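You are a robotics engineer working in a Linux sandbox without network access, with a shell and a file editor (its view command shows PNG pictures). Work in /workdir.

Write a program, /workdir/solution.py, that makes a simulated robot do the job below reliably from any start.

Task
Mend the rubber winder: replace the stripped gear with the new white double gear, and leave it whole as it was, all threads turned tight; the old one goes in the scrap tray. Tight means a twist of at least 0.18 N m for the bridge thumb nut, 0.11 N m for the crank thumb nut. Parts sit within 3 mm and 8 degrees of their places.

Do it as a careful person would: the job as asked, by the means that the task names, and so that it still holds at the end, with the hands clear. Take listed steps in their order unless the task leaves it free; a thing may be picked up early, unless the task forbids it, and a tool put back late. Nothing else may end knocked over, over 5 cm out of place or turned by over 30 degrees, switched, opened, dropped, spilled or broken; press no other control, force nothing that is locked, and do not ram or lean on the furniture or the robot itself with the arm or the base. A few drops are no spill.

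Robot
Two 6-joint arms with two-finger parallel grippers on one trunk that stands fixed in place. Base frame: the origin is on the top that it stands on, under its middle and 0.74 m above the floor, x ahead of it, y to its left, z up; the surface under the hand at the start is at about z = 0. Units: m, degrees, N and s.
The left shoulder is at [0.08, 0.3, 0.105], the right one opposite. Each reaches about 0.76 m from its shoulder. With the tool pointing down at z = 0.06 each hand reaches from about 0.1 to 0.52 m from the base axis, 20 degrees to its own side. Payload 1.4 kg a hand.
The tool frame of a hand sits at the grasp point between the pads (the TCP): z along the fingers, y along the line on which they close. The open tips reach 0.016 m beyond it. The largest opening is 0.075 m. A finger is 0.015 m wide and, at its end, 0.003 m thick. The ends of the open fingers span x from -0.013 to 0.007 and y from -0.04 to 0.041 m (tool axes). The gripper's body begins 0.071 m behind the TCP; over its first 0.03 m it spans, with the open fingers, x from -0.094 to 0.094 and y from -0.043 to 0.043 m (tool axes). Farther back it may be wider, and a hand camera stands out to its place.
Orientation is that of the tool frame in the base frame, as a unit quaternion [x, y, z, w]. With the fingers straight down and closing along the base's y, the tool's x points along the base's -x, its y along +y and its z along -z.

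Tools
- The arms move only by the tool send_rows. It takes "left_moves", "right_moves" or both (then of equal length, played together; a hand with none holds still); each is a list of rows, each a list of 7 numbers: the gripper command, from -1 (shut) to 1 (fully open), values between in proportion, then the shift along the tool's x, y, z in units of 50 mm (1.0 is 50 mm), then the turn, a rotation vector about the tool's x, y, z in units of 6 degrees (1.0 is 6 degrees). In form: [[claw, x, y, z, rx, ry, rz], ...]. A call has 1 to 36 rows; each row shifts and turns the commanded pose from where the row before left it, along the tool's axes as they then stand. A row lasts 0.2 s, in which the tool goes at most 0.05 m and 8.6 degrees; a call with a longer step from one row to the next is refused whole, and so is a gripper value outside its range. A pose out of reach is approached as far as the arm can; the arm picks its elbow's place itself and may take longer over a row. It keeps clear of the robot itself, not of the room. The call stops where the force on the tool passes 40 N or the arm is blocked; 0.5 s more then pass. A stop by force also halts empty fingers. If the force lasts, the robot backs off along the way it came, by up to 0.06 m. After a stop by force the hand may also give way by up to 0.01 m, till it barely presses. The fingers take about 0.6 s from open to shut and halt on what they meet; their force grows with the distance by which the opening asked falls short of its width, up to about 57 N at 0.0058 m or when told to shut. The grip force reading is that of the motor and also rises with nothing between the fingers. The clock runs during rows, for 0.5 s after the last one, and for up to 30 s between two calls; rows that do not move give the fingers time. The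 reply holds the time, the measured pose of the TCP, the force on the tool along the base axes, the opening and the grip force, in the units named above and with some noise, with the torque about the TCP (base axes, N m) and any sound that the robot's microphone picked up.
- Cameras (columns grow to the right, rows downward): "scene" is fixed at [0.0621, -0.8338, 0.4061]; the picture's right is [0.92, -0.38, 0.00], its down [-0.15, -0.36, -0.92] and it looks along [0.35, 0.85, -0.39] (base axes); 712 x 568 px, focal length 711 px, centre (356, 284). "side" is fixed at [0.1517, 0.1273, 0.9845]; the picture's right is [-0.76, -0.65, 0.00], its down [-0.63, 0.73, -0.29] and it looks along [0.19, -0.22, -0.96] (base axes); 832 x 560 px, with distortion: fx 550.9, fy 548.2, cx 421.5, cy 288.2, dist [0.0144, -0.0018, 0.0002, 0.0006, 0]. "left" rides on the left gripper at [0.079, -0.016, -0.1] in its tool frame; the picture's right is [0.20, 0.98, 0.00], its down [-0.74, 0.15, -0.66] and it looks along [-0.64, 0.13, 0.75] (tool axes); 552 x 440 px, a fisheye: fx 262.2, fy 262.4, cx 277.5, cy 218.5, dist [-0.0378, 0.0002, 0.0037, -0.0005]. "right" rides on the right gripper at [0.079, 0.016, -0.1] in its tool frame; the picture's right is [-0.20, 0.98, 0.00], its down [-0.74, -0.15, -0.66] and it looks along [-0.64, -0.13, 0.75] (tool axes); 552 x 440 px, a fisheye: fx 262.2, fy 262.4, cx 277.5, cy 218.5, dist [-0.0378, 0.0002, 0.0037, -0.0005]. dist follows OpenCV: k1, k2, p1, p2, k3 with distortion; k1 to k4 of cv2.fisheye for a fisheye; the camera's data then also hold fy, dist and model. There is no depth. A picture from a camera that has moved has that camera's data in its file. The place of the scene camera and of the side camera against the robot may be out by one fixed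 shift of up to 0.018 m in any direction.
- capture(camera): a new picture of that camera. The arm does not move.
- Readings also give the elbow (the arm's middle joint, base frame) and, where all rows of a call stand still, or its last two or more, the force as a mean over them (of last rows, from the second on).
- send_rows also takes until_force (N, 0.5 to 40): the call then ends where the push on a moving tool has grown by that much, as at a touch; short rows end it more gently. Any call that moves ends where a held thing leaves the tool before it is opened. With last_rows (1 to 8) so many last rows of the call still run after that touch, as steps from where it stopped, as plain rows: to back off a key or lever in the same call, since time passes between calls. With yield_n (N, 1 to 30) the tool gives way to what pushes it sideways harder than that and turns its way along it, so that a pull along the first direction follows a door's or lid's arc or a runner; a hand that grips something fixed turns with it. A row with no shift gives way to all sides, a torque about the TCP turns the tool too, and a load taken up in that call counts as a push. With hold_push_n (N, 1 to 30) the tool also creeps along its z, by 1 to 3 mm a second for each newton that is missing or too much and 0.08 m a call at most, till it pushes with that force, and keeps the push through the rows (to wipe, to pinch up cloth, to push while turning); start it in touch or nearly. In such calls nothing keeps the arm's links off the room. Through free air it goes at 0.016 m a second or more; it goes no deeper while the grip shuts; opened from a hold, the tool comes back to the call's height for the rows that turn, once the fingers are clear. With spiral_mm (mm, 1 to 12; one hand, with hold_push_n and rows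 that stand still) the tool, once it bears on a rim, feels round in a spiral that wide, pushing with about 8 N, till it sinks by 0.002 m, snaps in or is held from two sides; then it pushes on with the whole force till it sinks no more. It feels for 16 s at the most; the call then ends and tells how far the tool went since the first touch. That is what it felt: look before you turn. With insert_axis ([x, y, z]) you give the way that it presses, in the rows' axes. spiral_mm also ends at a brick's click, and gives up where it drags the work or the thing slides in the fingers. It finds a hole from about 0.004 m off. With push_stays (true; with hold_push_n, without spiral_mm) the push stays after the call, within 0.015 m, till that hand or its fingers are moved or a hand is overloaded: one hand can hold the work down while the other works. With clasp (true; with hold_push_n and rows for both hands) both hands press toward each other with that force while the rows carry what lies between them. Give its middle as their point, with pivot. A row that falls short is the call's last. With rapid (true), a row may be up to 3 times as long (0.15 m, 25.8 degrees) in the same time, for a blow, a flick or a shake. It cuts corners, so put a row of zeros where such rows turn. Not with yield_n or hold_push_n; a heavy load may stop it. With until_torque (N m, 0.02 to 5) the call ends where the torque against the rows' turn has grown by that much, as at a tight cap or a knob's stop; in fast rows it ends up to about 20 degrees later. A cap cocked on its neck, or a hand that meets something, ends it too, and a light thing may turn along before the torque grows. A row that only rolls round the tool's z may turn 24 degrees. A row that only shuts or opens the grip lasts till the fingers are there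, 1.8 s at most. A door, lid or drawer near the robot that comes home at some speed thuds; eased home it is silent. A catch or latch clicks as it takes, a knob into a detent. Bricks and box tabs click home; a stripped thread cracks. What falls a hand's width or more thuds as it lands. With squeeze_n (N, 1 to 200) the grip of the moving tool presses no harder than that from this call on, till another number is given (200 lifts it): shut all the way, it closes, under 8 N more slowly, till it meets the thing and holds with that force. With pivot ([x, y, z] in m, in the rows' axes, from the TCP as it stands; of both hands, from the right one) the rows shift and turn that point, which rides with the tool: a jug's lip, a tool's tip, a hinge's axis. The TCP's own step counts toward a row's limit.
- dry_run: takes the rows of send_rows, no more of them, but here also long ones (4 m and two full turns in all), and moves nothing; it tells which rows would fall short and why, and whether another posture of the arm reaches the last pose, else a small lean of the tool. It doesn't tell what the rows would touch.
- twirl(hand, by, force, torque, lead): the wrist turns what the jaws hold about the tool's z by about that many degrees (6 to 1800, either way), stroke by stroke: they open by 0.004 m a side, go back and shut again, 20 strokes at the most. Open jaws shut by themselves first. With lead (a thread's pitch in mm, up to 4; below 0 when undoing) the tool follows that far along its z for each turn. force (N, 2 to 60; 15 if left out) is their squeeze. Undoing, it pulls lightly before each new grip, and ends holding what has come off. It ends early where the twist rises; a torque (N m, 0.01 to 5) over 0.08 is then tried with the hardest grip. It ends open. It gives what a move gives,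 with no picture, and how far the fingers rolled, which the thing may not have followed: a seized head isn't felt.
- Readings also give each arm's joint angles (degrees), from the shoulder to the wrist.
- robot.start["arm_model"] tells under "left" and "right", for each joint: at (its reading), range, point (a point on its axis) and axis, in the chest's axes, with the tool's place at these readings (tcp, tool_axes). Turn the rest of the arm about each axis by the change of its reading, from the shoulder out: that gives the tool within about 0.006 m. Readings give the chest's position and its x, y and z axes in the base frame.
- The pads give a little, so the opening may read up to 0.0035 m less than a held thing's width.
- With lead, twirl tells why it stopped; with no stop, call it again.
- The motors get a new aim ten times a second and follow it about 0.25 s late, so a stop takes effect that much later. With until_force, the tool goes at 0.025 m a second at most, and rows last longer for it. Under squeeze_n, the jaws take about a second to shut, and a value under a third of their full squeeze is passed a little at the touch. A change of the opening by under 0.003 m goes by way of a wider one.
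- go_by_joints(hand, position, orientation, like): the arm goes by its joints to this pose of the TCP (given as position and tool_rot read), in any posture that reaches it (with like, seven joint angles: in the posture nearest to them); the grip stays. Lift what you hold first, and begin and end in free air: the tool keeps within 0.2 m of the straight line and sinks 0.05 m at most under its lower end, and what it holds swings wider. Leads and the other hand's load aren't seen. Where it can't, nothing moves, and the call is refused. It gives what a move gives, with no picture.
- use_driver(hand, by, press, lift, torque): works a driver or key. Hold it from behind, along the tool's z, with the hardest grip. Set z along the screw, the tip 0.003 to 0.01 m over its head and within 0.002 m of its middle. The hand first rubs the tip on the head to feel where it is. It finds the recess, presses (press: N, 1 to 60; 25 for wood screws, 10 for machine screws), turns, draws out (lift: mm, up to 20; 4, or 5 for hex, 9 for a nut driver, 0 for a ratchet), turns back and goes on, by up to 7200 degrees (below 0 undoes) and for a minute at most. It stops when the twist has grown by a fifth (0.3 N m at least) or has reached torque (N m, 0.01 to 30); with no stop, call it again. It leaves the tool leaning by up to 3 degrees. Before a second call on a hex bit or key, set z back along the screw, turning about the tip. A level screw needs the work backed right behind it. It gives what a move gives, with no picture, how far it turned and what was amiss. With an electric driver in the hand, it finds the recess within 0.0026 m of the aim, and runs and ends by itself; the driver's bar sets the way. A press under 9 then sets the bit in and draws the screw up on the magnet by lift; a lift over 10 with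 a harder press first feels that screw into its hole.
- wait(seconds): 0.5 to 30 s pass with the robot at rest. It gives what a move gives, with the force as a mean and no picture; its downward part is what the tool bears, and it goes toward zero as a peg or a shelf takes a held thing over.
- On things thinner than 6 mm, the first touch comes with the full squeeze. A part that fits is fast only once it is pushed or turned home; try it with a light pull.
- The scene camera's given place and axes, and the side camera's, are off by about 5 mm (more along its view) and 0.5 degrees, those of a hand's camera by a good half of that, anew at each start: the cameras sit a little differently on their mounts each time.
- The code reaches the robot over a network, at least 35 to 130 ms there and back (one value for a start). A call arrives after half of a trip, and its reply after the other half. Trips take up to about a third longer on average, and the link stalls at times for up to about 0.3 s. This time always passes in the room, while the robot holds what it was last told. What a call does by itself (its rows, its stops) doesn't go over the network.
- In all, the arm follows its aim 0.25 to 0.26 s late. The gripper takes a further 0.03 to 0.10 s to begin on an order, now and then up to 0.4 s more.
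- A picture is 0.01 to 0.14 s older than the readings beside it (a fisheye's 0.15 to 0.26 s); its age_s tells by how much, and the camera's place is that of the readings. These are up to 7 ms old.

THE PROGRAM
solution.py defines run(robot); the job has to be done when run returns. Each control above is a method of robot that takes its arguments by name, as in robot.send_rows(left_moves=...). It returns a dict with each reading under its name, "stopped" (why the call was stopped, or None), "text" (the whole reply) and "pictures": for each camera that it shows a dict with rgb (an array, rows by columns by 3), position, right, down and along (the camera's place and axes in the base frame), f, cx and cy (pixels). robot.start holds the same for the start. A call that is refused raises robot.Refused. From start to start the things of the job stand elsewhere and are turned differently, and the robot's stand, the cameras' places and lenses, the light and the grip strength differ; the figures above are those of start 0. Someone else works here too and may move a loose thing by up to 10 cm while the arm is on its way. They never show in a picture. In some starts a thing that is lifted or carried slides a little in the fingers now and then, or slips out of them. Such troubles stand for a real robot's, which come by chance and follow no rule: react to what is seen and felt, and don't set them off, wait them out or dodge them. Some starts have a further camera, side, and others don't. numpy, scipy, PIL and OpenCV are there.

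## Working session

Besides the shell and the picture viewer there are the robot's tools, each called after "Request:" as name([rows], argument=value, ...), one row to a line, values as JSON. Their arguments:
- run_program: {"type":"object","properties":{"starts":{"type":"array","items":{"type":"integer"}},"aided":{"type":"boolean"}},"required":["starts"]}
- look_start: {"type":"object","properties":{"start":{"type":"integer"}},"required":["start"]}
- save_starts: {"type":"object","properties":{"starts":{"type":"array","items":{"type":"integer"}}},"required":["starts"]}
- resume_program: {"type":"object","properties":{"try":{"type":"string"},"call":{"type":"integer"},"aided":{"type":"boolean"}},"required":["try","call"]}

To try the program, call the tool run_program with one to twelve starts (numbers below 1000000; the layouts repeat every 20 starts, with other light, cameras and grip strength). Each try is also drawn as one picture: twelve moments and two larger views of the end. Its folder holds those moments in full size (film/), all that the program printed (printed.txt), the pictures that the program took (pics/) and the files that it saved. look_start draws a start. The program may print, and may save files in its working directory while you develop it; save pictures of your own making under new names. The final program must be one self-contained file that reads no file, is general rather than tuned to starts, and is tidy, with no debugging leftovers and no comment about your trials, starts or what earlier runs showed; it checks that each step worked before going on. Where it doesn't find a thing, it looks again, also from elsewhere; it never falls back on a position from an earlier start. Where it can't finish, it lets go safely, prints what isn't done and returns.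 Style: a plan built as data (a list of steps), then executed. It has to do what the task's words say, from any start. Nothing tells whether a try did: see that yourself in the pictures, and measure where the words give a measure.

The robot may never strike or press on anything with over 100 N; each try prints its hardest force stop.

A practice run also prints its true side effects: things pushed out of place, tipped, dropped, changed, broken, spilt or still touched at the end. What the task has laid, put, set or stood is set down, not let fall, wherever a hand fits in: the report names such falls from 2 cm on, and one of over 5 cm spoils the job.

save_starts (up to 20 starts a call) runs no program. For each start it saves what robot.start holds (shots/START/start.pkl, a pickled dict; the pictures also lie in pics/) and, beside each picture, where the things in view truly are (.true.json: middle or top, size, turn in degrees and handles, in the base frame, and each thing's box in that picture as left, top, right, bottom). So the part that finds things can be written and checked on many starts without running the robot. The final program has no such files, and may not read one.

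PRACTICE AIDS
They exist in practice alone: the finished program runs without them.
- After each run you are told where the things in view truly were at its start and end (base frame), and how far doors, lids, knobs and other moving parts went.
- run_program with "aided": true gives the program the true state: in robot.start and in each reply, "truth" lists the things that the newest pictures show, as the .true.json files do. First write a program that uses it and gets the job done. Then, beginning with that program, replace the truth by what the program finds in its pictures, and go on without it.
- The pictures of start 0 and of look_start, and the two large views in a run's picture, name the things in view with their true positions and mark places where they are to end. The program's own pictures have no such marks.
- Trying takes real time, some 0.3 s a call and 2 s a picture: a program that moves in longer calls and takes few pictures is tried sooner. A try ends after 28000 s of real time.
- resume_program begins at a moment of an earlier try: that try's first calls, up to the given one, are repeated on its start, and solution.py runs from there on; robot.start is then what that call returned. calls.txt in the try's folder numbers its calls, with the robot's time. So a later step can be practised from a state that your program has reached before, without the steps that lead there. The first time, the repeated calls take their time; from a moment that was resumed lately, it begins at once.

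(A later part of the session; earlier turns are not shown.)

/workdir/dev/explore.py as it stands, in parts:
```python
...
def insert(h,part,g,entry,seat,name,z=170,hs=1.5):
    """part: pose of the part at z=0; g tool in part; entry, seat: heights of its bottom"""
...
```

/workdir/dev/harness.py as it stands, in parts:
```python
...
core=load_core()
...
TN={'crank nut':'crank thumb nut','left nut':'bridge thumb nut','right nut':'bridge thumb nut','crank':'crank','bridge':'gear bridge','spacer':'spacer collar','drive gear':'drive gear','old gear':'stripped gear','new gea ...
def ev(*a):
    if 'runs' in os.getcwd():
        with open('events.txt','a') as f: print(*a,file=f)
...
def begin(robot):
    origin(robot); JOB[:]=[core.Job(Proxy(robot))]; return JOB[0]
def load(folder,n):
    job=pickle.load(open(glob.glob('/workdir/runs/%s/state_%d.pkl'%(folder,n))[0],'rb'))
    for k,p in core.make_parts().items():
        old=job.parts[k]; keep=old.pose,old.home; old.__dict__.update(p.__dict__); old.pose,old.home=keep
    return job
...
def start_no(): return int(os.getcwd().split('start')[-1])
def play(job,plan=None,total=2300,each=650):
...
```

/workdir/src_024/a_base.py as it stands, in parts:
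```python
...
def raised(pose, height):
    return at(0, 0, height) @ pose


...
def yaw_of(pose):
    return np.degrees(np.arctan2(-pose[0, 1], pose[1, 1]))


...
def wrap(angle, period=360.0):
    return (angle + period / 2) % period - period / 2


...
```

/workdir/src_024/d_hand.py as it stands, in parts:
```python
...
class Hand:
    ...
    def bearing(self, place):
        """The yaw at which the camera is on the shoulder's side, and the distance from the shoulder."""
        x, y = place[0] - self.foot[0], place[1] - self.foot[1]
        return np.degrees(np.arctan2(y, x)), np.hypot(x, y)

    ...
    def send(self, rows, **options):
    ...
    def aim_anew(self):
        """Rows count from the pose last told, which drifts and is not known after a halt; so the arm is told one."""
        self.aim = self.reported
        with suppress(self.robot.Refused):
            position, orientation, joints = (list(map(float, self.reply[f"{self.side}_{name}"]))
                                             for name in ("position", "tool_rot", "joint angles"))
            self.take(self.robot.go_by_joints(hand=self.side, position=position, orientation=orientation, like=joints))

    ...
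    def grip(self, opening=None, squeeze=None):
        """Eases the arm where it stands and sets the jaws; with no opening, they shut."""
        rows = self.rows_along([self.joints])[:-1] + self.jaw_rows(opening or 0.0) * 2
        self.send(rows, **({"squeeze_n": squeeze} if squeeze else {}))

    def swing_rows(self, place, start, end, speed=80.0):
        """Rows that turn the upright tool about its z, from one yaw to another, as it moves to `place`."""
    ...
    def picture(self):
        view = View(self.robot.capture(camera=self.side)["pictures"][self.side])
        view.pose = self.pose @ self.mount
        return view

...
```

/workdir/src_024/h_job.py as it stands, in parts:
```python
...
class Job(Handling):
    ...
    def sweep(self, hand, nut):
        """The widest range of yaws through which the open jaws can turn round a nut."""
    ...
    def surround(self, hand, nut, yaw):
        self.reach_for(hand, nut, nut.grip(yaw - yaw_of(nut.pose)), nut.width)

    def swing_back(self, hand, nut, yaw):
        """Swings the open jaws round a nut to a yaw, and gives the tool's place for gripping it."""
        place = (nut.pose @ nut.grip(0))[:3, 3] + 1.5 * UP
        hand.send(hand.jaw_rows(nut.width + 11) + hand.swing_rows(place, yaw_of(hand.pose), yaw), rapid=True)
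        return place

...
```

Request:
run_program(starts=[41,59,44,50,55,51,40,42,45,54,56,57], aided=true)

```text
start 41: the program ran to its end; ended at 1524 s after 697 calls; force stops 0; side effects: none; picture: runs/024_start41/film.png
truly, at the start (base frame, m): pinion middle [0.355, -0.02, 0.068], turned -90.0 degrees; white double gear middle [0.328, -0.324, 0.019], turned -54.0 degrees; drive gear middle [0.355, -0.1, 0.082], turned -90.0 degrees; spacer collar middle [0.355, -0.06, 0.078], turned -90.0 degrees; gear bridge middle [0.355, -0.071, 0.086], turned -90.0 degrees; crank middle [0.355, -0.074, 0.115], turned -90.0 degrees; bridge thumb nut middle [0.355, 0.006, 0.096], turned -90.0 degrees; bridge thumb nut middle [0.355, -0.148, 0.096], turned -90.0 degrees; crank thumb nut middle [0.355, -0.1, 0.123], turned -90.0 degrees; stripped gear middle [0.355, -0.06, 0.063], turned -90.0 degrees; scrap tray top [0.325, 0.26, 0.013], turned -90.0 degrees; scrap tray middle [0.325, 0.26, 0.022], turned -90.0 degrees; winder frame middle [0.355, -0.07, 0.071], turned -90.0 degrees; winder board middle [0.395, -0.07, 0.014], turned -90.0 degrees; ring weight middle [0.335, -0.61, 0.01], turned -90.0 degrees; ring weight middle [0.27, -0.61, 0.01], turned -90.0 degrees
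truly, at the end (base frame, m): pinion middle [0.355, -0.02, 0.068], turned -90.0 degrees; white double gear middle [0.355, -0.059, 0.063], turned 18.0 degrees; drive gear middle [0.355, -0.1, 0.082], turned -92.0 degrees; spacer collar middle [0.356, -0.06, 0.078], turned -88.0 degrees; gear bridge middle [0.356, -0.071, 0.086], turned -90.0 degrees; crank middle [0.356, -0.074, 0.115], turned -92.0 degrees; bridge thumb nut middle [0.355, 0.006, 0.096], turned 8.0 degrees; bridge thumb nut middle [0.355, -0.148, 0.096], turned 62.0 degrees; crank thumb nut middle [0.355, -0.1, 0.123], turned -31.0 degrees; stripped gear middle [0.323, 0.26, 0.023], turned -25.0 degrees; scrap tray top [0.325, 0.26, 0.013], turned -90.0 degrees; scrap tray middle [0.325, 0.26, 0.022], turned -90.0 degrees; ring weight middle [0.27, -0.61, 0.01], turned -90.0 degrees; ring weight middle [0.335, -0.61, 0.01], turned -90.0 degrees; bare wing panel middle [0.139, -0.595, 0.014], turned 90.0 degrees; ring weight middle [0.27, -0.675, 0.01], turned -90.0 degrees
done 1524.0 cpu 148

start 59: the program ran to its end; ended at 1513 s after 652 calls; force stops 0; side effects: none; picture: runs/024_start59/film.png
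truly, at the start (base frame, m): pinion middle [0.355, -0.02, 0.068], turned -90.0 degrees; white double gear middle [0.28, -0.248, 0.019], turned -109.0 degrees; drive gear middle [0.355, -0.1, 0.082], turned -90.0 degrees; gear bridge middle [0.355, -0.071, 0.086], turned -90.0 degrees; crank middle [0.355, -0.074, 0.115], turned -90.0 degrees; bridge thumb nut middle [0.355, 0.006, 0.096], turned -90.0 degrees; bridge thumb nut middle [0.355, -0.148, 0.096], turned -90.0 degrees; crank thumb nut middle [0.355, -0.1, 0.123], turned -90.0 degrees; stripped gear middle [0.355, -0.06, 0.063], turned -90.0 degrees; scrap tray top [0.325, 0.26, 0.013], turned -90.0 degrees; scrap tray middle [0.325, 0.26, 0.022], turned -90.0 degrees; winder frame middle [0.355, -0.07, 0.071], turned -90.0 degrees; winder board middle [0.395, -0.07, 0.014], turned -90.0 degrees; ring weight middle [0.335, -0.61, 0.01], turned -90.0 degrees; winder leaflet middle [0.685, -0.07, 0.133], turned -90.0 degrees; ring weight middle [0.27, -0.61, 0.01], turned -90.0 degrees
truly, at the end (base frame, m): pinion middle [0.354, -0.02, 0.068], turned -90.0 degrees; white double gear middle [0.355, -0.06, 0.063], turned -54.0 degrees; drive gear middle [0.355, -0.1, 0.082], turned -91.0 degrees; gear bridge middle [0.355, -0.071, 0.086], turned -90.0 degrees; crank middle [0.355, -0.074, 0.115], turned -91.0 degrees; bridge thumb nut middle [0.355, 0.006, 0.096], turned -25.0 degrees; bridge thumb nut middle [0.355, -0.148, 0.096], turned 62.0 degrees; crank thumb nut middle [0.355, -0.1, 0.123], turned 58.0 degrees; stripped gear middle [0.324, 0.259, 0.023], turned -27.0 degrees; scrap tray top [0.325, 0.26, 0.013], turned -90.0 degrees; scrap tray middle [0.325, 0.26, 0.022], turned -90.0 degrees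; ring weight middle [0.27, -0.61, 0.01], turned -90.0 degrees; ring weight middle [0.335, -0.61, 0.01], turned -90.0 degrees; bare wing panel middle [0.139, -0.595, 0.014], turned 90.0 degrees; ring weight middle [0.27, -0.675, 0.01], turned -90.0 degrees; ring weight middle [0.335, -0.675, 0.01], turned -90.0 degrees
done 1513.2 cpu 135

start 44: the program ran to its end; ended at 1830 s after 975 calls; force stops 0; side effects: none; picture: runs/024_start44/film.png
truly, at the start (base frame, m): pinion middle [0.305, -0.12, 0.068], turned -90.0 degrees; white double gear middle [0.197, -0.257, 0.019], turned 137.0 degrees; drive gear middle [0.305, -0.2, 0.082], turned -90.0 degrees; gear bridge middle [0.305, -0.171, 0.086], turned -90.0 degrees; crank middle [0.305, -0.174, 0.115], turned -90.0 degrees; bridge thumb nut middle [0.305, -0.094, 0.096], turned -90.0 degrees; bridge thumb nut middle [0.305, -0.248, 0.096], turned -90.0 degrees; crank thumb nut middle [0.305, -0.2, 0.123], turned -90.0 degrees; stripped gear middle [0.305, -0.16, 0.063], turned -90.0 degrees; scrap tray top [0.275, 0.16, 0.013], turned -90.0 degrees; winder board middle [0.345, -0.17, 0.014], turned -90.0 degrees; winder frame middle [0.305, -0.17, 0.071], turned -90.0 degrees; scrap tray middle [0.275, 0.16, 0.022], turned -90.0 degrees; winder leaflet middle [0.635, -0.17, 0.133], turned -90.0 degrees; ring weight middle [0.285, -0.71, 0.01], turned -90.0 degrees
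truly, at the end (base frame, m): pinion middle [0.305, -0.12, 0.068], turned -91.0 degrees; white double gear middle [0.304, -0.16, 0.063], turned -91.0 degrees; drive gear middle [0.304, -0.2, 0.082], turned -92.0 degrees; gear bridge middle [0.304, -0.171, 0.086], turned -91.0 degrees; crank middle [0.305, -0.174, 0.115], turned -92.0 degrees; bridge thumb nut middle [0.306, -0.094, 0.096], turned -31.0 degrees; bridge thumb nut middle [0.302, -0.248, 0.096], turned 70.0 degrees; crank thumb nut middle [0.303, -0.2, 0.123], turned 49.0 degrees; stripped gear middle [0.276, 0.159, 0.023], turned -50.0 degrees; scrap tray top [0.275, 0.16, 0.013], turned -90.0 degrees; winder frame middle [0.304, -0.17, 0.071], turned -91.0 degrees; winder board middle [0.345, -0.17, 0.014], turned -90.0 degrees; scrap tray middle [0.275, 0.16, 0.022], turned -90.0 degrees; winder leaflet middle [0.635, -0.17, 0.133], turned -90.0 degrees
done 1588.2 cpu 150

start 50: the program ran to its end; ended at 1481 s after 647 calls; force stops 0; side effects: none; picture: runs/024_start50/film.png
truly, at the start (base frame, m): pinion middle [0.305, -0.12, 0.068], turned -90.0 degrees; white double gear middle [0.318, -0.362, 0.019], turned 99.0 degrees; drive gear middle [0.305, -0.2, 0.082], turned -90.0 degrees; gear bridge middle [0.305, -0.171, 0.086], turned -90.0 degrees; crank middle [0.305, -0.174, 0.115], turned -90.0 degrees; bridge thumb nut middle [0.305, -0.094, 0.096], turned -90.0 degrees; bridge thumb nut middle [0.305, -0.248, 0.096], turned -90.0 degrees; crank thumb nut middle [0.305, -0.2, 0.123], turned -90.0 degrees; stripped gear middle [0.305, -0.16, 0.063], turned -90.0 degrees; scrap tray top [0.275, 0.16, 0.013], turned -90.0 degrees; winder board middle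 [0.345, -0.17, 0.014], turned -90.0 degrees; winder frame middle [0.305, -0.17, 0.071], turned -90.0 degrees; scrap tray middle [0.275, 0.16, 0.022], turned -90.0 degrees; winder leaflet middle [0.635, -0.17, 0.133], turned -90.0 degrees; ring weight middle [0.285, -0.71, 0.01], turned -90.0 degrees
truly, at the end (base frame, m): pinion middle [0.305, -0.12, 0.068], turned -90.0 degrees; white double gear middle [0.305, -0.16, 0.063], turned -161.0 degrees; drive gear middle [0.305, -0.2, 0.082], turned -91.0 degrees; gear bridge middle [0.305, -0.171, 0.086], turned -90.0 degrees; crank middle [0.305, -0.174, 0.115], turned -91.0 degrees; bridge thumb nut middle [0.305, -0.094, 0.096], turned 0.0 degrees; bridge thumb nut middle [0.304, -0.248, 0.096], turned 91.0 degrees; crank thumb nut middle [0.304, -0.2, 0.123], turned -21.0 degrees; stripped gear middle [0.275, 0.16, 0.023], turned -52.0 degrees; scrap tray top [0.275, 0.16, 0.013], turned -90.0 degrees; winder frame middle [0.305, -0.17, 0.071], turned -90.0 degrees; winder board middle [0.345, -0.17, 0.014], turned -90.0 degrees; scrap tray middle [0.275, 0.16, 0.022], turned -90.0 degrees; ring weight middle [0.285, -0.71, 0.01], turned -90.0 degrees; ring weight middle [0.22, -0.71, 0.01], turned -90.0 degrees; winder leaflet middle [0.635, -0.17, 0.133], turned -90.0 degrees
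done 1481.1 cpu 145

start 55: the program ran to its end; ended at 1492 s after 679 calls; force stops 0; side effects: none; picture: runs/024_start55/film.png
truly, at the start (base frame, m): pinion middle [0.305, -0.02, 0.068], turned -90.0 degrees; white double gear middle [0.307, -0.319, 0.019], turned -168.0 degrees; drive gear middle [0.305, -0.1, 0.082], turned -90.0 degrees; gear bridge middle [0.305, -0.071, 0.086], turned -90.0 degrees; crank middle [0.305, -0.074, 0.115], turned -90.0 degrees; bridge thumb nut middle [0.305, 0.006, 0.096], turned -90.0 degrees; bridge thumb nut middle [0.305, -0.148, 0.096], turned -90.0 degrees; crank thumb nut middle [0.305, -0.1, 0.123], turned -90.0 degrees; stripped gear middle [0.305, -0.06, 0.063], turned -90.0 degrees; scrap tray top [0.275, 0.26, 0.013], turned -90.0 degrees; scrap tray middle [0.275, 0.26, 0.022], turned -90.0 degrees; winder board middle [0.345, -0.07, 0.014], turned -90.0 degrees; winder frame middle [0.305, -0.07, 0.071], turned -90.0 degrees; winder leaflet middle [0.635, -0.07, 0.133], turned -90.0 degrees; ring weight middle [0.285, -0.61, 0.01], turned -90.0 degrees; ring weight middle [0.22, -0.61, 0.01], turned -90.0 degrees
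truly, at the end (base frame, m): pinion middle [0.305, -0.02, 0.068], turned -90.0 degrees; white double gear middle [0.305, -0.059, 0.063], turned -90.0 degrees; drive gear middle [0.305, -0.1, 0.082], turned -90.0 degrees; gear bridge middle [0.305, -0.07, 0.086], turned -90.0 degrees; crank middle [0.304, -0.074, 0.115], turned -90.0 degrees; bridge thumb nut middle [0.305, 0.006, 0.096], turned 83.0 degrees; bridge thumb nut middle [0.305, -0.148, 0.096], turned -28.0 degrees; crank thumb nut middle [0.305, -0.1, 0.123], turned 19.0 degrees; stripped gear middle [0.272, 0.261, 0.023], turned -28.0 degrees; scrap tray top [0.275, 0.26, 0.013], turned -90.0 degrees; scrap tray middle [0.275, 0.26, 0.022], turned -90.0 degrees; ring weight middle [0.285, -0.61, 0.01], turned -90.0 degrees; ring weight middle [0.22, -0.61, 0.01], turned -90.0 degrees; ring weight middle [0.285, -0.675, 0.01], turned -90.0 degrees; ring weight middle [0.22, -0.675, 0.01], turned -90.0 degrees; bare wing panel middle [0.089, -0.595, 0.014], turned 90.0 degrees
done 1492.4 cpu 142

start 51: the program ran to its end; ended at 1683 s after 869 calls; force stops 0; side effects: none; picture: runs/024_start51/film.png
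truly, at the start (base frame, m): pinion middle [0.355, -0.17, 0.068], turned -90.0 degrees; white double gear middle [0.324, -0.479, 0.019], turned -117.0 degrees; drive gear middle [0.355, -0.25, 0.082], turned -90.0 degrees; gear bridge middle [0.355, -0.221, 0.086], turned -90.0 degrees; crank middle [0.355, -0.224, 0.115], turned -90.0 degrees; bridge thumb nut middle [0.355, -0.144, 0.096], turned -90.0 degrees; bridge thumb nut middle [0.355, -0.298, 0.096], turned -90.0 degrees; crank thumb nut middle [0.355, -0.25, 0.123], turned -90.0 degrees; stripped gear middle [0.355, -0.21, 0.063], turned -90.0 degrees; scrap tray top [0.325, 0.11, 0.013], turned -90.0 degrees; winder frame middle [0.355, -0.22, 0.071], turned -90.0 degrees; winder board middle [0.395, -0.22, 0.014], turned -90.0 degrees; scrap tray middle [0.325, 0.11, 0.022], turned -90.0 degrees; winder leaflet middle [0.685, -0.22, 0.133], turned -90.0 degrees
truly, at the end (base frame, m): pinion middle [0.355, -0.17, 0.068], turned -90.0 degrees; white double gear middle [0.355, -0.209, 0.063], turned -17.0 degrees; drive gear middle [0.354, -0.25, 0.082], turned -92.0 degrees; gear bridge middle [0.354, -0.221, 0.086], turned -91.0 degrees; crank middle [0.354, -0.224, 0.115], turned -92.0 degrees; bridge thumb nut middle [0.355, -0.144, 0.096], turned -24.0 degrees; bridge thumb nut middle [0.353, -0.298, 0.096], turned 14.0 degrees; crank thumb nut middle [0.354, -0.25, 0.123], turned 35.0 degrees; stripped gear middle [0.325, 0.109, 0.023], turned -91.0 degrees; scrap tray top [0.325, 0.11, 0.013], turned -90.0 degrees; winder frame middle [0.354, -0.22, 0.071], turned -91.0 degrees; winder board middle [0.395, -0.22, 0.014], turned -90.0 degrees; scrap tray middle [0.325, 0.11, 0.022], turned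 -90.0 degrees; winder leaflet middle [0.685, -0.22, 0.133], turned -90.0 degrees
done 1495.0 cpu 142

start 40: the program ran to its end; ended at 1674 s after 724 calls; force stops 0; side effects: none; picture: runs/024_start40/film.png
truly, at the start (base frame, m): pinion middle [0.355, -0.12, 0.068], turned -90.0 degrees; white double gear middle [0.273, -0.405, 0.019], turned 171.0 degrees; drive gear middle [0.355, -0.2, 0.082], turned -90.0 degrees; gear bridge middle [0.355, -0.171, 0.086], turned -90.0 degrees; crank middle [0.355, -0.174, 0.115], turned -90.0 degrees; bridge thumb nut middle [0.355, -0.094, 0.096], turned -90.0 degrees; bridge thumb nut middle [0.355, -0.248, 0.096], turned -90.0 degrees; crank thumb nut middle [0.355, -0.2, 0.123], turned -90.0 degrees; stripped gear middle [0.355, -0.16, 0.063], turned -90.0 degrees; scrap tray top [0.325, 0.16, 0.013], turned -90.0 degrees; winder frame middle [0.355, -0.17, 0.071], turned -90.0 degrees; winder board middle [0.395, -0.17, 0.014], turned -90.0 degrees; scrap tray middle [0.325, 0.16, 0.022], turned -90.0 degrees; winder leaflet middle [0.685, -0.17, 0.133], turned -90.0 degrees; ring weight middle [0.335, -0.71, 0.01], turned -90.0 degrees
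truly, at the end (base frame, m): pinion middle [0.355, -0.12, 0.068], turned -91.0 degrees; white double gear middle [0.355, -0.16, 0.063], turned -88.0 degrees; drive gear middle [0.355, -0.2, 0.082], turned -91.0 degrees; gear bridge middle [0.355, -0.171, 0.086], turned -90.0 degrees; crank middle [0.356, -0.174, 0.115], turned -91.0 degrees; bridge thumb nut middle [0.355, -0.094, 0.096], turned -53.0 degrees; bridge thumb nut middle [0.355, -0.248, 0.096], turned 92.0 degrees; crank thumb nut middle [0.355, -0.2, 0.123], turned 48.0 degrees; stripped gear middle [0.323, 0.161, 0.023], turned -119.0 degrees; scrap tray top [0.325, 0.16, 0.013], turned -90.0 degrees; scrap tray middle [0.325, 0.16, 0.022], turned -90.0 degrees; winder frame middle [0.355, -0.17, 0.071], turned -90.0 degrees; winder board middle [0.395, -0.17, 0.014], turned -90.0 degrees; ring weight middle [0.27, -0.71, 0.01], turned -90.0 degrees; ring weight middle [0.335, -0.71, 0.01], turned -90.0 degrees; bare wing panel middle [0.139, -0.695, 0.014], turned 90.0 degrees
Trouble: the old gear has slipped out.
Trouble: the right nut has slipped out.
Trouble: the old gear has slipped out.
done 1673.6 cpu 179

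start 42: the program ran to its end; ended at 2066 s after 792 calls; force stops 0; side effects: none; picture: runs/024_start42/film.png
truly, at the start (base frame, m): pinion middle [0.305, -0.12, 0.068], turned -90.0 degrees; white double gear middle [0.303, -0.381, 0.019], turned -56.0 degrees; drive gear middle [0.305, -0.2, 0.082], turned -90.0 degrees; gear bridge middle [0.305, -0.171, 0.086], turned -90.0 degrees; crank middle [0.305, -0.174, 0.115], turned -90.0 degrees; bridge thumb nut middle [0.305, -0.094, 0.096], turned -90.0 degrees; bridge thumb nut middle [0.305, -0.248, 0.096], turned -90.0 degrees; crank thumb nut middle [0.305, -0.2, 0.123], turned -90.0 degrees; stripped gear middle [0.305, -0.16, 0.063], turned -90.0 degrees; scrap tray top [0.275, 0.16, 0.013], turned -90.0 degrees; winder board middle [0.345, -0.17, 0.014], turned -90.0 degrees; winder frame middle [0.305, -0.17, 0.071], turned -90.0 degrees; scrap tray middle [0.275, 0.16, 0.022], turned -90.0 degrees; winder leaflet middle [0.635, -0.17, 0.133], turned -90.0 degrees; ring weight middle [0.285, -0.71, 0.01], turned -90.0 degrees
truly, at the end (base frame, m): pinion middle [0.305, -0.12, 0.068], turned -90.0 degrees; white double gear middle [0.305, -0.16, 0.063], turned 18.0 degrees; drive gear middle [0.305, -0.2, 0.082], turned -88.0 degrees; gear bridge middle [0.305, -0.171, 0.086], turned -90.0 degrees; crank middle [0.305, -0.175, 0.115], turned -88.0 degrees; bridge thumb nut middle [0.305, -0.094, 0.096], turned 17.0 degrees; bridge thumb nut middle [0.305, -0.248, 0.096], turned 123.0 degrees; crank thumb nut middle [0.531, -0.118, 0.018], turned -65.0 degrees; stripped gear middle [0.206, -0.052, 0.019], turned -102.0 degrees; scrap tray top [0.275, 0.16,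 0.013], turned -90.0 degrees; scrap tray middle [0.275, 0.16, 0.022], turned -90.0 degrees; winder frame middle [0.305, -0.17, 0.071], turned -90.0 degrees; winder board middle [0.345, -0.17, 0.014], turned -90.0 degrees; ring weight middle [0.285, -0.71, 0.01], turned -90.0 degrees; ring weight middle [0.22, -0.71, 0.01], turned -90.0 degrees; bare wing panel middle [0.089, -0.695, 0.014], turned 90.0 degrees
Trouble: the drive gear has slipped out.
Trouble: the bridge does not go onto its pin.
Trouble: the crank nut has slipped out.
Trouble: the crank nut cannot be gripped where it lies.
Trouble: the crank nut cannot be gripped where it lies.
Trouble: the crank nut cannot be gripped where it lies.
Trouble: the crank nut cannot be gripped where it lies.
Trouble: the crank nut cannot be gripped where it lies.
GAVE UP gave up put_on crank nut 2061.9

start 45: the program ran to its end; ended at 1755 s after 772 calls; force stops 0; side effects: none; picture: runs/024_start45/film.png
truly, at the start (base frame, m): pinion middle [0.355, -0.12, 0.068], turned -90.0 degrees; white double gear middle [0.249, -0.399, 0.019], turned -125.0 degrees; drive gear middle [0.355, -0.2, 0.082], turned -90.0 degrees; gear bridge middle [0.355, -0.171, 0.086], turned -90.0 degrees; crank middle [0.355, -0.174, 0.115], turned -90.0 degrees; bridge thumb nut middle [0.355, -0.094, 0.096], turned -90.0 degrees; bridge thumb nut middle [0.355, -0.248, 0.096], turned -90.0 degrees; crank thumb nut middle [0.355, -0.2, 0.123], turned -90.0 degrees; stripped gear middle [0.355, -0.16, 0.063], turned -90.0 degrees; scrap tray top [0.325, 0.16, 0.013], turned -90.0 degrees; winder frame middle [0.355, -0.17, 0.071], turned -90.0 degrees; winder board middle [0.395, -0.17, 0.014], turned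 -90.0 degrees; scrap tray middle [0.325, 0.16, 0.022], turned -90.0 degrees; winder leaflet middle [0.685, -0.17, 0.133], turned -90.0 degrees; ring weight middle [0.335, -0.71, 0.01], turned -90.0 degrees; ring weight middle [0.27, -0.71, 0.01], turned -90.0 degrees
truly, at the end (base frame, m): pinion middle [0.354, -0.12, 0.068], turned -91.0 degrees; white double gear middle [0.354, -0.16, 0.063], turned -18.0 degrees; drive gear middle [0.354, -0.2, 0.082], turned -90.0 degrees; gear bridge middle [0.354, -0.171, 0.086], turned -90.0 degrees; crank middle [0.354, -0.174, 0.115], turned -90.0 degrees; bridge thumb nut middle [0.354, -0.094, 0.096], turned 60.0 degrees; bridge thumb nut middle [0.354, -0.248, 0.096], turned 89.0 degrees; crank thumb nut middle [0.354, -0.2, 0.123], turned 45.0 degrees; stripped gear middle [0.323, 0.16, 0.023], turned -80.0 degrees; scrap tray top [0.325, 0.16, 0.013], turned -90.0 degrees; winder frame middle [0.354, -0.17, 0.071], turned -90.0 degrees; scrap tray middle [0.325, 0.16, 0.022], turned -90.0 degrees; winder board middle [0.395, -0.17, 0.014], turned -90.0 degrees; ring weight middle [0.335, -0.71, 0.01], turned -90.0 degrees; ring weight middle [0.27, -0.71, 0.01], turned -90.0 degrees; bare wing panel middle [0.139, -0.695, 0.014], turned 90.0 degrees
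Trouble: the right arm halted: test drop.
Trouble: the crank is not on its rest.
Trouble: the spacer has slipped out.
Trouble: the right nut has slipped out.
done 1754.7 cpu 214

start 54: the program ran to its end; ended at 1645 s after 720 calls; force stops 0; side effects: none; picture: runs/024_start54/film.png
truly, at the start (base frame, m): pinion middle [0.355, -0.12, 0.068], turned -90.0 degrees; white double gear middle [0.263, -0.35, 0.019], turned 12.0 degrees; drive gear middle [0.355, -0.2, 0.082], turned -90.0 degrees; gear bridge middle [0.355, -0.171, 0.086], turned -90.0 degrees; crank middle [0.355, -0.174, 0.115], turned -90.0 degrees; bridge thumb nut middle [0.355, -0.094, 0.096], turned -90.0 degrees; bridge thumb nut middle [0.355, -0.248, 0.096], turned -90.0 degrees; crank thumb nut middle [0.355, -0.2, 0.123], turned -90.0 degrees; stripped gear middle [0.355, -0.16, 0.063], turned -90.0 degrees; scrap tray top [0.325, 0.16, 0.013], turned -90.0 degrees; winder frame middle [0.355, -0.17, 0.071], turned -90.0 degrees; winder board middle [0.395, -0.17, 0.014], turned -90.0 degrees; scrap tray middle [0.325, 0.16, 0.022], turned -90.0 degrees; winder leaflet middle [0.685, -0.17, 0.133], turned -90.0 degrees; ring weight middle [0.335, -0.71, 0.01], turned -90.0 degrees
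truly, at the end (base frame, m): pinion middle [0.355, -0.12, 0.068], turned -90.0 degrees; white double gear middle [0.355, -0.16, 0.063], turned 90.0 degrees; drive gear middle [0.355, -0.2, 0.082], turned -91.0 degrees; gear bridge middle [0.355, -0.171, 0.086], turned -90.0 degrees; crank middle [0.356, -0.174, 0.115], turned -91.0 degrees; bridge thumb nut middle [0.355, -0.094, 0.096], turned -57.0 degrees; bridge thumb nut middle [0.355, -0.248, 0.096], turned 68.0 degrees; crank thumb nut middle [0.355, -0.2, 0.123], turned 135.0 degrees; stripped gear middle [0.325, 0.159, 0.023], turned -118.0 degrees; scrap tray top [0.325, 0.16, 0.013], turned -90.0 degrees; winder frame middle [0.355, -0.17, 0.071], turned -90.0 degrees; scrap tray middle [0.325, 0.16, 0.022], turned -90.0 degrees; winder board middle [0.395, -0.17, 0.014], turned -90.0 degrees; ring weight middle [0.27, -0.71, 0.01], turned -90.0 degrees; ring weight middle [0.335, -0.71, 0.01], turned -90.0 degrees; bare wing panel middle [0.139, -0.695, 0.014], turned 90.0 degrees
Trouble: the right arm halted: test drop.
Trouble: the left nut has slipped out.
done 1645.1 cpu 188

start 56: the program ran to its end; ended at 1200 s after 482 calls; force stops 0; side effects: none; picture: runs/024_start56/film.png
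truly, at the start (base frame, m): pinion middle [0.355, -0.12, 0.068], turned -90.0 degrees; white double gear middle [0.27, -0.384, 0.019], turned 99.0 degrees; drive gear middle [0.355, -0.2, 0.082], turned -90.0 degrees; gear bridge middle [0.355, -0.171, 0.086], turned -90.0 degrees; crank middle [0.355, -0.174, 0.115], turned -90.0 degrees; bridge thumb nut middle [0.355, -0.094, 0.096], turned -90.0 degrees; bridge thumb nut middle [0.355, -0.248, 0.096], turned -90.0 degrees; crank thumb nut middle [0.355, -0.2, 0.123], turned -90.0 degrees; stripped gear middle [0.355, -0.16, 0.063], turned -90.0 degrees; scrap tray top [0.325, 0.16, 0.013], turned -90.0 degrees; winder frame middle [0.355, -0.17, 0.071], turned -90.0 degrees; winder board middle [0.395, -0.17, 0.014], turned -90.0 degrees; scrap tray middle [0.325, 0.16, 0.022], turned -90.0 degrees; winder leaflet middle [0.685, -0.17, 0.133], turned -90.0 degrees; ring weight middle [0.335, -0.71, 0.01], turned -90.0 degrees; ring weight middle [0.27, -0.71, 0.01], turned -90.0 degrees
truly, at the end (base frame, m): pinion middle [0.355, -0.12, 0.068], turned -89.0 degrees; white double gear middle [0.355, -0.16, 0.063], turned -163.0 degrees; drive gear middle [0.355, -0.2, 0.082], turned -90.0 degrees; spacer collar middle [0.355, -0.16, 0.078], turned -87.0 degrees; gear bridge middle [0.352, -0.368, 0.012], turned -150.0 degrees; crank middle [0.325, 0.025, 0.035], turned -90.0 degrees; bridge thumb nut middle [0.373, -0.541, 0.016], turned -21.0 degrees; bridge thumb nut middle [0.295, -0.477, 0.016], turned 88.0 degrees; crank thumb nut middle [0.433, -0.301, 0.016], turned 26.0 degrees; stripped gear middle [0.256, -0.05, 0.019], turned -108.0 degrees; scrap tray top [0.325, 0.16, 0.013], turned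 -90.0 degrees; scrap tray middle [0.325, 0.16, 0.022], turned -90.0 degrees; winder frame middle [0.355, -0.17, 0.071], turned -90.0 degrees; winder board middle [0.395, -0.17, 0.014], turned -90.0 degrees; ring weight middle [0.335, -0.71, 0.01], turned -90.0 degrees; ring weight middle [0.27, -0.71, 0.01], turned -90.0 degrees
Trouble: the new gear has slipped out.
Trouble: the bridge has slipped out.
Trouble: the jaws missed the bridge.
Trouble: the jaws missed the bridge.
Trouble: the jaws missed the bridge.
Trouble: the jaws missed the bridge.
Trouble: the jaws missed the bridge.
GAVE UP gave up put_on bridge 1194.5

start 57: the program ran to its end; ended at 1813 s after 732 calls; force stops 0; side effects: none; picture: runs/024_start57/film.png
truly, at the start (base frame, m): pinion middle [0.305, -0.12, 0.068], turned -90.0 degrees; white double gear middle [0.319, -0.442, 0.019], turned 95.0 degrees; drive gear middle [0.305, -0.2, 0.082], turned -90.0 degrees; gear bridge middle [0.305, -0.171, 0.086], turned -90.0 degrees; crank middle [0.305, -0.174, 0.115], turned -90.0 degrees; bridge thumb nut middle [0.305, -0.094, 0.096], turned -90.0 degrees; bridge thumb nut middle [0.305, -0.248, 0.096], turned -90.0 degrees; crank thumb nut middle [0.305, -0.2, 0.123], turned -90.0 degrees; stripped gear middle [0.305, -0.16, 0.063], turned -90.0 degrees; scrap tray top [0.275, 0.16, 0.013], turned -90.0 degrees; winder board middle [0.345, -0.17, 0.014], turned -90.0 degrees; winder frame middle [0.305, -0.17, 0.071], turned -90.0 degrees; scrap tray middle [0.275, 0.16, 0.022], turned -90.0 degrees; winder leaflet middle [0.635, -0.17, 0.133], turned -90.0 degrees; ring weight middle [0.285, -0.71, 0.01], turned -90.0 degrees
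truly, at the end (base frame, m): pinion middle [0.304, -0.12, 0.068], turned -92.0 degrees; white double gear middle [0.305, -0.16, 0.063], turned -159.0 degrees; drive gear middle [0.305, -0.2, 0.082], turned -93.0 degrees; gear bridge middle [0.305, -0.171, 0.086], turned -90.0 degrees; crank middle [0.347, -0.38, 0.028], turned 164.0 degrees; bridge thumb nut middle [0.305, -0.094, 0.096], turned 17.0 degrees; bridge thumb nut middle [0.305, -0.248, 0.096], turned -13.0 degrees; crank thumb nut middle [0.413, -0.241, 0.016], turned 38.0 degrees; stripped gear middle [0.206, -0.051, 0.019], turned -99.0 degrees; scrap tray top [0.275, 0.16, 0.013], turned -90.0 degrees; scrap tray middle [0.275, 0.16, 0.022], turned -90.0 degrees; winder frame middle [0.305, -0.17, 0.071], turned -90.0 degrees; winder board middle [0.345, -0.17, 0.014], turned -90.0 degrees; ring weight middle [0.285, -0.71, 0.01], turned -90.0 degrees; ring weight middle [0.22, -0.71, 0.01], turned -90.0 degrees; winder leaflet middle [0.635, -0.17, 0.133], turned -90.0 degrees
Trouble: the right nut has slipped out.
Trouble: the crank has slipped out.
Trouble: the crank cannot be gripped where it lies.
Trouble: the jaws missed the crank.
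Trouble: the crank does not go onto its pin.
Trouble: the crank does not go onto its pin.
Trouble: the crank does not go onto its pin.
GAVE UP gave up put_on crank 1787.5
```

```bash
cd /workdir; grep -h PROBE runs/024_start44/events.txt runs/024_start51/events.txt | cut -c1-330; grep -h SAYS runs/024_start44/events.txt | cut -c1-200 | tail; cat dev/evs.sh
```

```text
PROBE right nut free [ 0.03  0.02  0.02  0.06  0.02 -0.    0.04  0.03  0.01]
PROBE right nut 1/0/0.35 3/2/0.48 6/5/0.53 8/7/0.58 11/10/0.62 14/12/0.71 16/14/0.70 20/15/0.71 23/16/0.62 27/16/0.50 30/17/0.46 34/17/0.37 37/17/0.32 39/18/0.54 41/18/0.68 43/19/0.76
PROBE right nut 1/0/0.32 3/1/0.40 7/1/0.36 9/1/0.38 11/1/0.58 13/2/0.71 16/3/0.84 18/3/0.88 21/4/0.81 25/5/0.77 29/6/0.67 32/6/0.58 35/6/0.53 39/7/0.49 43/7/0.35 46/7/0.41
PROBE left nut free [ 0.04  0.04  0.    0.03  0.04  0.05 -0.01  0.05  0.01]
PROBE left nut 1/1/0.27 3/3/0.46 6/5/0.46 8/8/0.49 11/10/0.58 14/13/0.57 17/13/0.52 21/14/0.45 24/14/0.36 27/15/0.37 30/15/0.46 31/16/0.62 34/18/0.65 37/20/0.73 39/22/0.78 42/23/0.81
PROBE left nut 1/1/0.42 3/1/0.45 6/1/0.37 9/1/0.43 11/2/0.60 13/3/0.77 15/3/0.86 18/5/0.88 21/6/0.81 25/7/0.77 28/7/0.69 32/8/0.59 35/8/0.56 39/8/0.47 43/9/0.38 45/9/0.40
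PROBE crank nut free [ 0.04 -0.01  0.01  0.08  0.02  0.02  0.02  0.01  0.05]
PROBE crank nut 1/1/0.26 3/1/0.35 6/1/0.39 9/1/0.47 11/2/0.62 13/2/0.71 16/2/0.83 19/2/0.72 22/2/0.65 26/2/0.60 30/1/0.47 33/1/0.45 36/1/0.38 39/1/0.47 41/2/0.61 43/2/0.72
PROBE crank nut 1/1/0.23 3/1/0.38 6/1/0.40 9/1/0.42 11/2/0.58 13/2/0.76 16/2/0.77 19/2/0.74 22/2/0.68 26/2/0.59 29/2/0.49 33/1/0.43 36/1/0.35 39/1/0.45 41/2/0.64 43/2/0.74
PROBE right nut free [0.07 0.01 0.05 0.04 0.04 0.06 0.02 0.   0.05]
PROBE right nut 1/1/0.28 3/3/0.40 6/5/0.44 9/8/0.53 11/11/0.60 14/13/0.60 16/16/0.67 19/18/0.72 22/21/0.81 25/21/0.72 28/22/0.65 32/23/0.60 36/23/0.49 39/23/0.37 42/24/0.41 44/24/0.59
PROBE right nut 1/0/0.34 2/1/0.65 5/1/0.54 9/1/0.48 12/2/0.45 15/2/0.43 17/2/0.66 18/3/0.80 21/4/0.92
PROBE left nut free [ 0.02  0.04  0.03  0.02  0.01  0.02 -0.    0.01  0.01]
PROBE left nut 1/0/0.28 3/1/0.33 6/3/0.48 9/6/0.49 11/8/0.53 14/11/0.56 17/13/0.65 19/15/0.67 22/18/0.73 25/20/0.81 27/22/0.77 30/24/0.85 33/26/0.94
PROBE crank nut free [-0.    0.04  0.05  0.03 -0.01  0.04  0.03  0.06  0.03]
PROBE crank nut 1/0/0.29 2/1/0.55 6/1/0.46 9/1/0.43 12/1/0.52 13/1/0.64 16/1/0.81 18/1/0.85 21/1/0.82 25/1/0.73 29/1/0.64 32/1/0.56 36/1/0.46 39/1/0.45 42/1/0.47 44/1/0.58
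PROBE crank nut 1/0/0.31 2/1/0.57 6/1/0.48 9/1/0.42 12/1/0.47 14/1/0.63 16/2/0.76 18/2/0.88 22/2/0.82 25/1/0.71 29/1/0.66 33/1/0.54 36/1/0.49 39/1/0.42 42/1/0.43 44/1/0.65
#!/bin/bash
# evs.sh run from to [width]
awk -v a=$2 -v b=$3 '($1+0>=a && $1+0<=b) || ($1=="==" && 0)' /workdir/runs/$1/events.txt | grep -v -E " miss | stroke | tighten " | cut -c1-${4:-150}
```

```bash
cd /workdir; for r in 44 51 41; do echo "-- $r"; awk '/== put_on crank nut/{f=1} /== screw crank nut/{f=0} f' runs/024_start$r/events.txt | grep -E "stroke|tighten|SAYS|match" | cut -c1-110 | tail -9; done; echo; awk '/== put_on left nut/{f=1} /== screw left nut/{f=0} f' runs/024_start44/events.txt | grep -E "stroke|tighten|SAYS|match" | cut -c1-110 | tail -9; python - <<'EOF'
import pickle,sys
sys.path.insert(0,'/workdir/dev')
from harness import *
L=pickle.load(open('/workdir/runs/024_start44/log.pkl','rb'))
for e in L:
    if e['kind']=='look' and e['truth']:
        t=[t for t in e['truth'] if t['name']=='crank thumb nut']
        if t: last=t[0]
print(last)
EOF
```

```text
-- 44
659 stroke 5 twist -0.029 gf 10.2
661 stroke 6 twist -0.030 gf 10.9
664 stroke 7 twist -0.050 gf 10.1
666 stroke 8 twist -0.071 gf 10.5
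668 stroke 9 twist -0.061 gf 13.8
671 stroke 10 twist -0.190 gf 10.2
674 tighten 34 36.1 twist -0.200 gf 24.2
675 tighten 31 33.5 twist -0.290 gf 23.7
678 match crank nut [-0.1 -30.0 114.5] y-0.0 t0.1 s0.82 c1.0 T[-1 -30 116.0] y141 t0
-- 51
611 stroke 5 twist -0.033 gf 14.8
613 stroke 6 twist -0.066 gf 14.9
616 stroke 7 twist -0.045 gf 14.5
618 stroke 8 twist -0.056 gf 15.0
620 stroke 9 twist -0.085 gf 14.9
623 stroke 10 twist -0.110 gf 14.4
626 tighten 23 23.5 twist -0.174 gf 21.6
627 tighten 20 21.1 twist -0.251 gf 20.8
630 match crank nut [-0.7 -30.3 115.6] y0.1 t1.0 s0.86 c1.0 T[-1 -30 116.0] y126 t0
-- 41
643 stroke 6 twist -0.038 gf 14.0
646 stroke 7 twist -0.048 gf 14.0
648 stroke 8 twist -0.076 gf 13.4
650 stroke 9 twist -0.089 gf 13.9
653 stroke 10 twist -0.081 gf 16.2
656 tighten 45 46.7 twist -0.170 gf 25.0
657 tighten 42 44.3 twist -0.238 gf 24.9
658 tighten 39 41.4 twist -0.298 gf 25.0
661 match crank nut [0.1 -30.4 115.8] y-0.1 t1.6 s0.66 c1.0 T[0 -30 116.0] y59 t0

560 stroke 8 twist -0.081 gf 10.3
562 stroke 9 twist -0.093 gf 10.5
565 stroke 10 twist -0.042 gf 10.1
568 tighten 52 53.7 twist -0.209 gf 27.4
569 tighten 49 51.0 twist -0.220 gf 27.7
570 tighten 46 48.2 twist -0.209 gf 27.9
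571 tighten 43 45.6 twist -0.289 gf 28.2
572 tighten 40 42.6 twist -0.391 gf 27.8
575 match left nut [-0.0 76.0 88.4] y0.0 t0.2 s0.92 c1.0 T[0 76 89.0] y91 t0
{'name': 'crank thumb nut', 'centre': [0.304, -0.2, 0.123], 'size': [0.022, 0.022, 0.014], 'yaw': 51.0, 'tilt': 0, 'foot_top_z': [0.116, 0.13]}
```

```bash
cd /workdir; cat >> dev/harness.py <<'EOF'
def curve(job,name,ways,squeeze=200,stop=0.95):
    c=core; hand=job.right; LIMIT[0]=1e9; nut=job.parts[name]
    def tyaw():
        hand.picture(); L=[t for t in hand.robot.truth if t['name']==TN[nut.name] and 'centre' in t]
        return min(L,key=lambda t:np.linalg.norm(np.array(t['centre'])*1e3+W0[0]-nut.middle))['yaw'] if L else np.nan
    hand.aim_anew(); low,high=job.sweep(hand,nut); high=np.clip(hand.bearing(nut.middle)[0]+20,low+45,high); low=max(low,high-50)
    job.surround(hand,nut,high); y0=tyaw()
    for way in ways:
        yaw=low if way>0 else high
        place=job.swing_back(hand,nut,yaw); hand.grip(None,squeeze); out=[]; h0=c.yaw_of(hand.pose)
        for k in range(15):
            try: hand.send(hand.swing_rows(place,yaw,yaw+3*way,30))
            except c.Trouble as e: out.append('halt')
            yaw+=3*way; tw=hand.twist
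            out.append('%.0f/%.0f/%.2f'%(c.yaw_of(hand.pose)-h0,c.wrap(tyaw()-y0),tw))
            if abs(tw)>stop: break
        ev('CURVE',name,way,' '.join(out)); hand.grip(nut.width+12,200)
    hand.go(c.raised(hand.pose,22),step=6)
EOF
cat > solution.py <<'EOF'
import sys; sys.path.insert(0,'/workdir/dev')
from harness import *
def run(robot):
    job=begin(robot); play(job,core.PLAN[:1])
    if start_no()==60:
        curve(job,'crank nut',[-1,1,1,-1,-1]); curve(job,'right nut',[1,-1])
    else:
        curve(job,'crank nut',[1,-1,-1,1]); curve(job,'right nut',[-1,1])
EOF
```

```text
(no output)
```

Request:
run_program(starts=[60,62], aided=true)

```text
start 60: the program ran to its end; ended at 254 s after 265 calls; force stops 0; side effects: none; picture: runs/025_start60/film.png
truly, at the start (base frame, m): pinion middle [0.355, -0.12, 0.068], turned -90.0 degrees; white double gear middle [0.273, -0.405, 0.019], turned 171.0 degrees; drive gear middle [0.355, -0.2, 0.082], turned -90.0 degrees; gear bridge middle [0.355, -0.171, 0.086], turned -90.0 degrees; crank middle [0.355, -0.174, 0.115], turned -90.0 degrees; bridge thumb nut middle [0.355, -0.094, 0.096], turned -90.0 degrees; bridge thumb nut middle [0.355, -0.248, 0.096], turned -90.0 degrees; crank thumb nut middle [0.355, -0.2, 0.123], turned -90.0 degrees; stripped gear middle [0.355, -0.16, 0.063], turned -90.0 degrees; scrap tray top [0.325, 0.16, 0.013], turned -90.0 degrees; winder frame middle [0.355, -0.17, 0.071], turned -90.0 degrees; winder board middle [0.395, -0.17, 0.014], turned -90.0 degrees; scrap tray middle [0.325, 0.16, 0.022], turned -90.0 degrees; winder leaflet middle [0.685, -0.17, 0.133], turned -90.0 degrees; ring weight middle [0.335, -0.71, 0.01], turned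 -90.0 degrees; ring weight middle [0.27, -0.71, 0.01], turned -90.0 degrees
truly, at the end (base frame, m): pinion middle [0.355, -0.12, 0.068], turned -90.0 degrees; white double gear middle [0.273, -0.405, 0.019], turned 171.0 degrees; drive gear middle [0.355, -0.2, 0.082], turned -90.0 degrees; gear bridge middle [0.355, -0.171, 0.086], turned -90.0 degrees; crank middle [0.355, -0.174, 0.115], turned -90.0 degrees; bridge thumb nut middle [0.355, -0.094, 0.096], turned -90.0 degrees; bridge thumb nut middle [0.355, -0.248, 0.096], turned -88.0 degrees; crank thumb nut middle [0.355, -0.2, 0.123], turned -86.0 degrees; stripped gear middle [0.355, -0.16, 0.063], turned -90.0 degrees; scrap tray top [0.325, 0.16, 0.013], turned -90.0 degrees; winder frame middle [0.355, -0.17, 0.071], turned -90.0 degrees; winder board middle [0.395, -0.17, 0.014], turned -90.0 degrees; scrap tray middle [0.325, 0.16, 0.022], turned -90.0 degrees; winder leaflet middle [0.685, -0.17, 0.133], turned -90.0 degrees
done 46.8 cpu 14

start 62: the program ran to its end; ended at 240 s after 232 calls; force stops 0; side effects: none; picture: runs/025_start62/film.png
truly, at the start (base frame, m): pinion middle [0.305, -0.12, 0.068], turned -90.0 degrees; white double gear middle [0.303, -0.381, 0.019], turned -56.0 degrees; drive gear middle [0.305, -0.2, 0.082], turned -90.0 degrees; gear bridge middle [0.305, -0.171, 0.086], turned -90.0 degrees; crank middle [0.305, -0.174, 0.115], turned -90.0 degrees; bridge thumb nut middle [0.305, -0.094, 0.096], turned -90.0 degrees; bridge thumb nut middle [0.305, -0.248, 0.096], turned -90.0 degrees; crank thumb nut middle [0.305, -0.2, 0.123], turned -90.0 degrees; stripped gear middle [0.305, -0.16, 0.063], turned -90.0 degrees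; scrap tray top [0.275, 0.16, 0.013], turned -90.0 degrees; winder board middle [0.345, -0.17, 0.014], turned -90.0 degrees; winder frame middle [0.305, -0.17, 0.071], turned -90.0 degrees; scrap tray middle [0.275, 0.16, 0.022], turned -90.0 degrees; winder leaflet middle [0.635, -0.17, 0.133], turned -90.0 degrees; ring weight middle [0.285, -0.71, 0.01], turned -90.0 degrees
truly, at the end (base frame, m): pinion middle [0.305, -0.12, 0.068], turned -90.0 degrees; white double gear middle [0.303, -0.381, 0.019], turned -56.0 degrees; drive gear middle [0.305, -0.2, 0.082], turned -90.0 degrees; gear bridge middle [0.305, -0.171, 0.086], turned -90.0 degrees; crank middle [0.305, -0.174, 0.115], turned -90.0 degrees; bridge thumb nut middle [0.305, -0.094, 0.096], turned -90.0 degrees; bridge thumb nut middle [0.305, -0.248, 0.096], turned -100.0 degrees; crank thumb nut middle [0.305, -0.2, 0.123], turned -46.0 degrees; stripped gear middle [0.305, -0.16, 0.063], turned -90.0 degrees; scrap tray top [0.275, 0.16, 0.013], turned -90.0 degrees; winder frame middle [0.305, -0.17, 0.071], turned -90.0 degrees; winder board middle [0.345, -0.17, 0.014], turned -90.0 degrees; scrap tray middle [0.275, 0.16, 0.022], turned -90.0 degrees; winder leaflet middle [0.635, -0.17, 0.133], turned -90.0 degrees
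done 47.7 cpu 15
```

```bash
cd /workdir; grep -h -E "CURVE|SAYS" runs/025_start6*/events.txt | cut -c1-300
```

```text
CURVE crank nut -1 -1/-1/-0.35 -2/-1/-0.62 -3/-2/-0.87 -7/-2/-0.82 -10/-2/-0.73 -14/-1/-0.66 -18/-1/-0.55 -21/-1/-0.46 -24/-1/-0.47 -26/-1/-0.65 -28/-2/-0.75 -30/-2/-0.89 -33/-2/-0.95 -37/-2/-0.81 -40/-2/-0.74
CURVE crank nut 1 2/1/0.19 5/4/0.22 7/7/0.20 11/10/0.16 14/14/0.16 17/18/0.13 21/22/0.09 24/25/0.07 27/28/0.05 30/31/0.08 33/35/-0.00 36/38/0.04 39/41/0.08 42/45/0.04 45/48/0.04
CURVE crank nut 1 3/50/0.08 5/53/0.06 9/56/0.08 12/59/0.04 14/62/0.04 18/65/0.05 21/68/0.02 23/71/0.01 27/74/0.08 30/77/0.01 33/80/0.07 36/83/0.05 39/86/0.04 42/89/0.04 45/92/0.04
CURVE crank nut -1 -3/89/-0.05 -6/86/-0.05 -9/83/-0.08 -11/80/-0.06 -14/77/-0.02 -18/73/-0.06 -21/70/-0.06 -24/67/-0.05 -27/64/-0.07 -30/61/-0.07 -32/58/-0.04 -35/55/-0.02 -39/51/-0.06 -42/48/-0.03 -45/44/-0.08
CURVE crank nut -1 -3/41/-0.04 -5/39/-0.07 -8/36/-0.03 -12/33/-0.04 -15/30/-0.11 -17/27/-0.05 -20/24/-0.09 -23/21/-0.11 -26/19/-0.14 -29/16/-0.18 -32/13/-0.18 -35/10/-0.20 -37/8/-0.23 -40/6/-0.20 -43/3/-0.25
CURVE right nut 1 2/1/0.13 5/5/0.11 8/7/0.07 11/11/0.06 14/14/0.10 17/17/0.09 20/20/0.06 24/23/0.06 26/26/0.08 30/30/0.04 32/33/0.06 35/36/0.05 38/38/0.02 42/42/0.05 44/45/0.05
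CURVE right nut -1 -3/43/-0.08 -6/40/-0.06 -9/37/-0.07 -12/33/-0.04 -15/31/-0.08 -18/28/-0.06 -20/25/-0.05 -24/22/-0.04 -26/19/-0.04 -30/16/-0.12 -32/13/-0.09 -35/10/-0.09 -39/7/-0.10 -41/4/-0.09 -44/2/-0.13
CURVE crank nut 1 2/2/0.24 4/4/0.23 8/7/0.25 10/10/0.21 14/13/0.19 17/16/0.17 20/19/0.13 23/23/0.10 27/26/0.06 30/29/0.03 33/32/0.03 36/35/0.05 39/38/0.02 42/41/0.04 45/45/0.02
CURVE crank nut -1 -3/42/-0.07 -6/39/-0.07 -9/36/-0.06 -12/33/-0.07 -15/30/-0.04 -18/28/-0.07 -20/25/-0.11 -23/22/-0.08 -26/19/-0.13 -29/17/-0.12 -32/14/-0.18 -35/11/-0.19 -38/8/-0.20 -40/6/-0.21 -43/3/-0.20
CURVE crank nut -1 -2/2/-0.24 -4/-1/-0.29 -6/-1/-0.57 -7/-2/-0.78 -10/-2/-0.76 -13/-1/-0.67 -17/-1/-0.57 -21/-1/-0.53 -24/-1/-0.46 -27/-1/-0.40 -30/-1/-0.49 -32/-1/-0.67 -34/-2/-0.77 -37/-2/-0.81 -40/-2/-0.78
CURVE crank nut 1 2/1/0.22 4/4/0.23 7/6/0.24 11/10/0.17 14/13/0.14 17/16/0.13 20/19/0.15 23/22/0.12 26/25/0.07 30/29/0.08 33/32/0.02 36/35/0.01 39/38/0.02 42/41/0.05 45/44/0.05
CURVE right nut -1 -2/-2/-0.14 -5/-4/-0.21 -7/-7/-0.24 -10/-10/-0.24 -13/-13/-0.31 -16/-15/-0.35 -18/-18/-0.41 -21/-20/-0.43 -23/-23/-0.44 -27/-26/-0.52 -29/-28/-0.54 -32/-30/-0.65 -34/-32/-0.68 -37/-35/-0.68 -40/-37/-0.75
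CURVE right nut 1 1/-37/0.41 2/-37/0.52 5/-36/0.56 9/-35/0.44 12/-35/0.43 16/-34/0.36 18/-34/0.43 20/-33/0.53 23/-30/0.48 27/-27/0.47 30/-24/0.43 33/-20/0.35 37/-17/0.32 40/-14/0.31 43/-10/0.23
```

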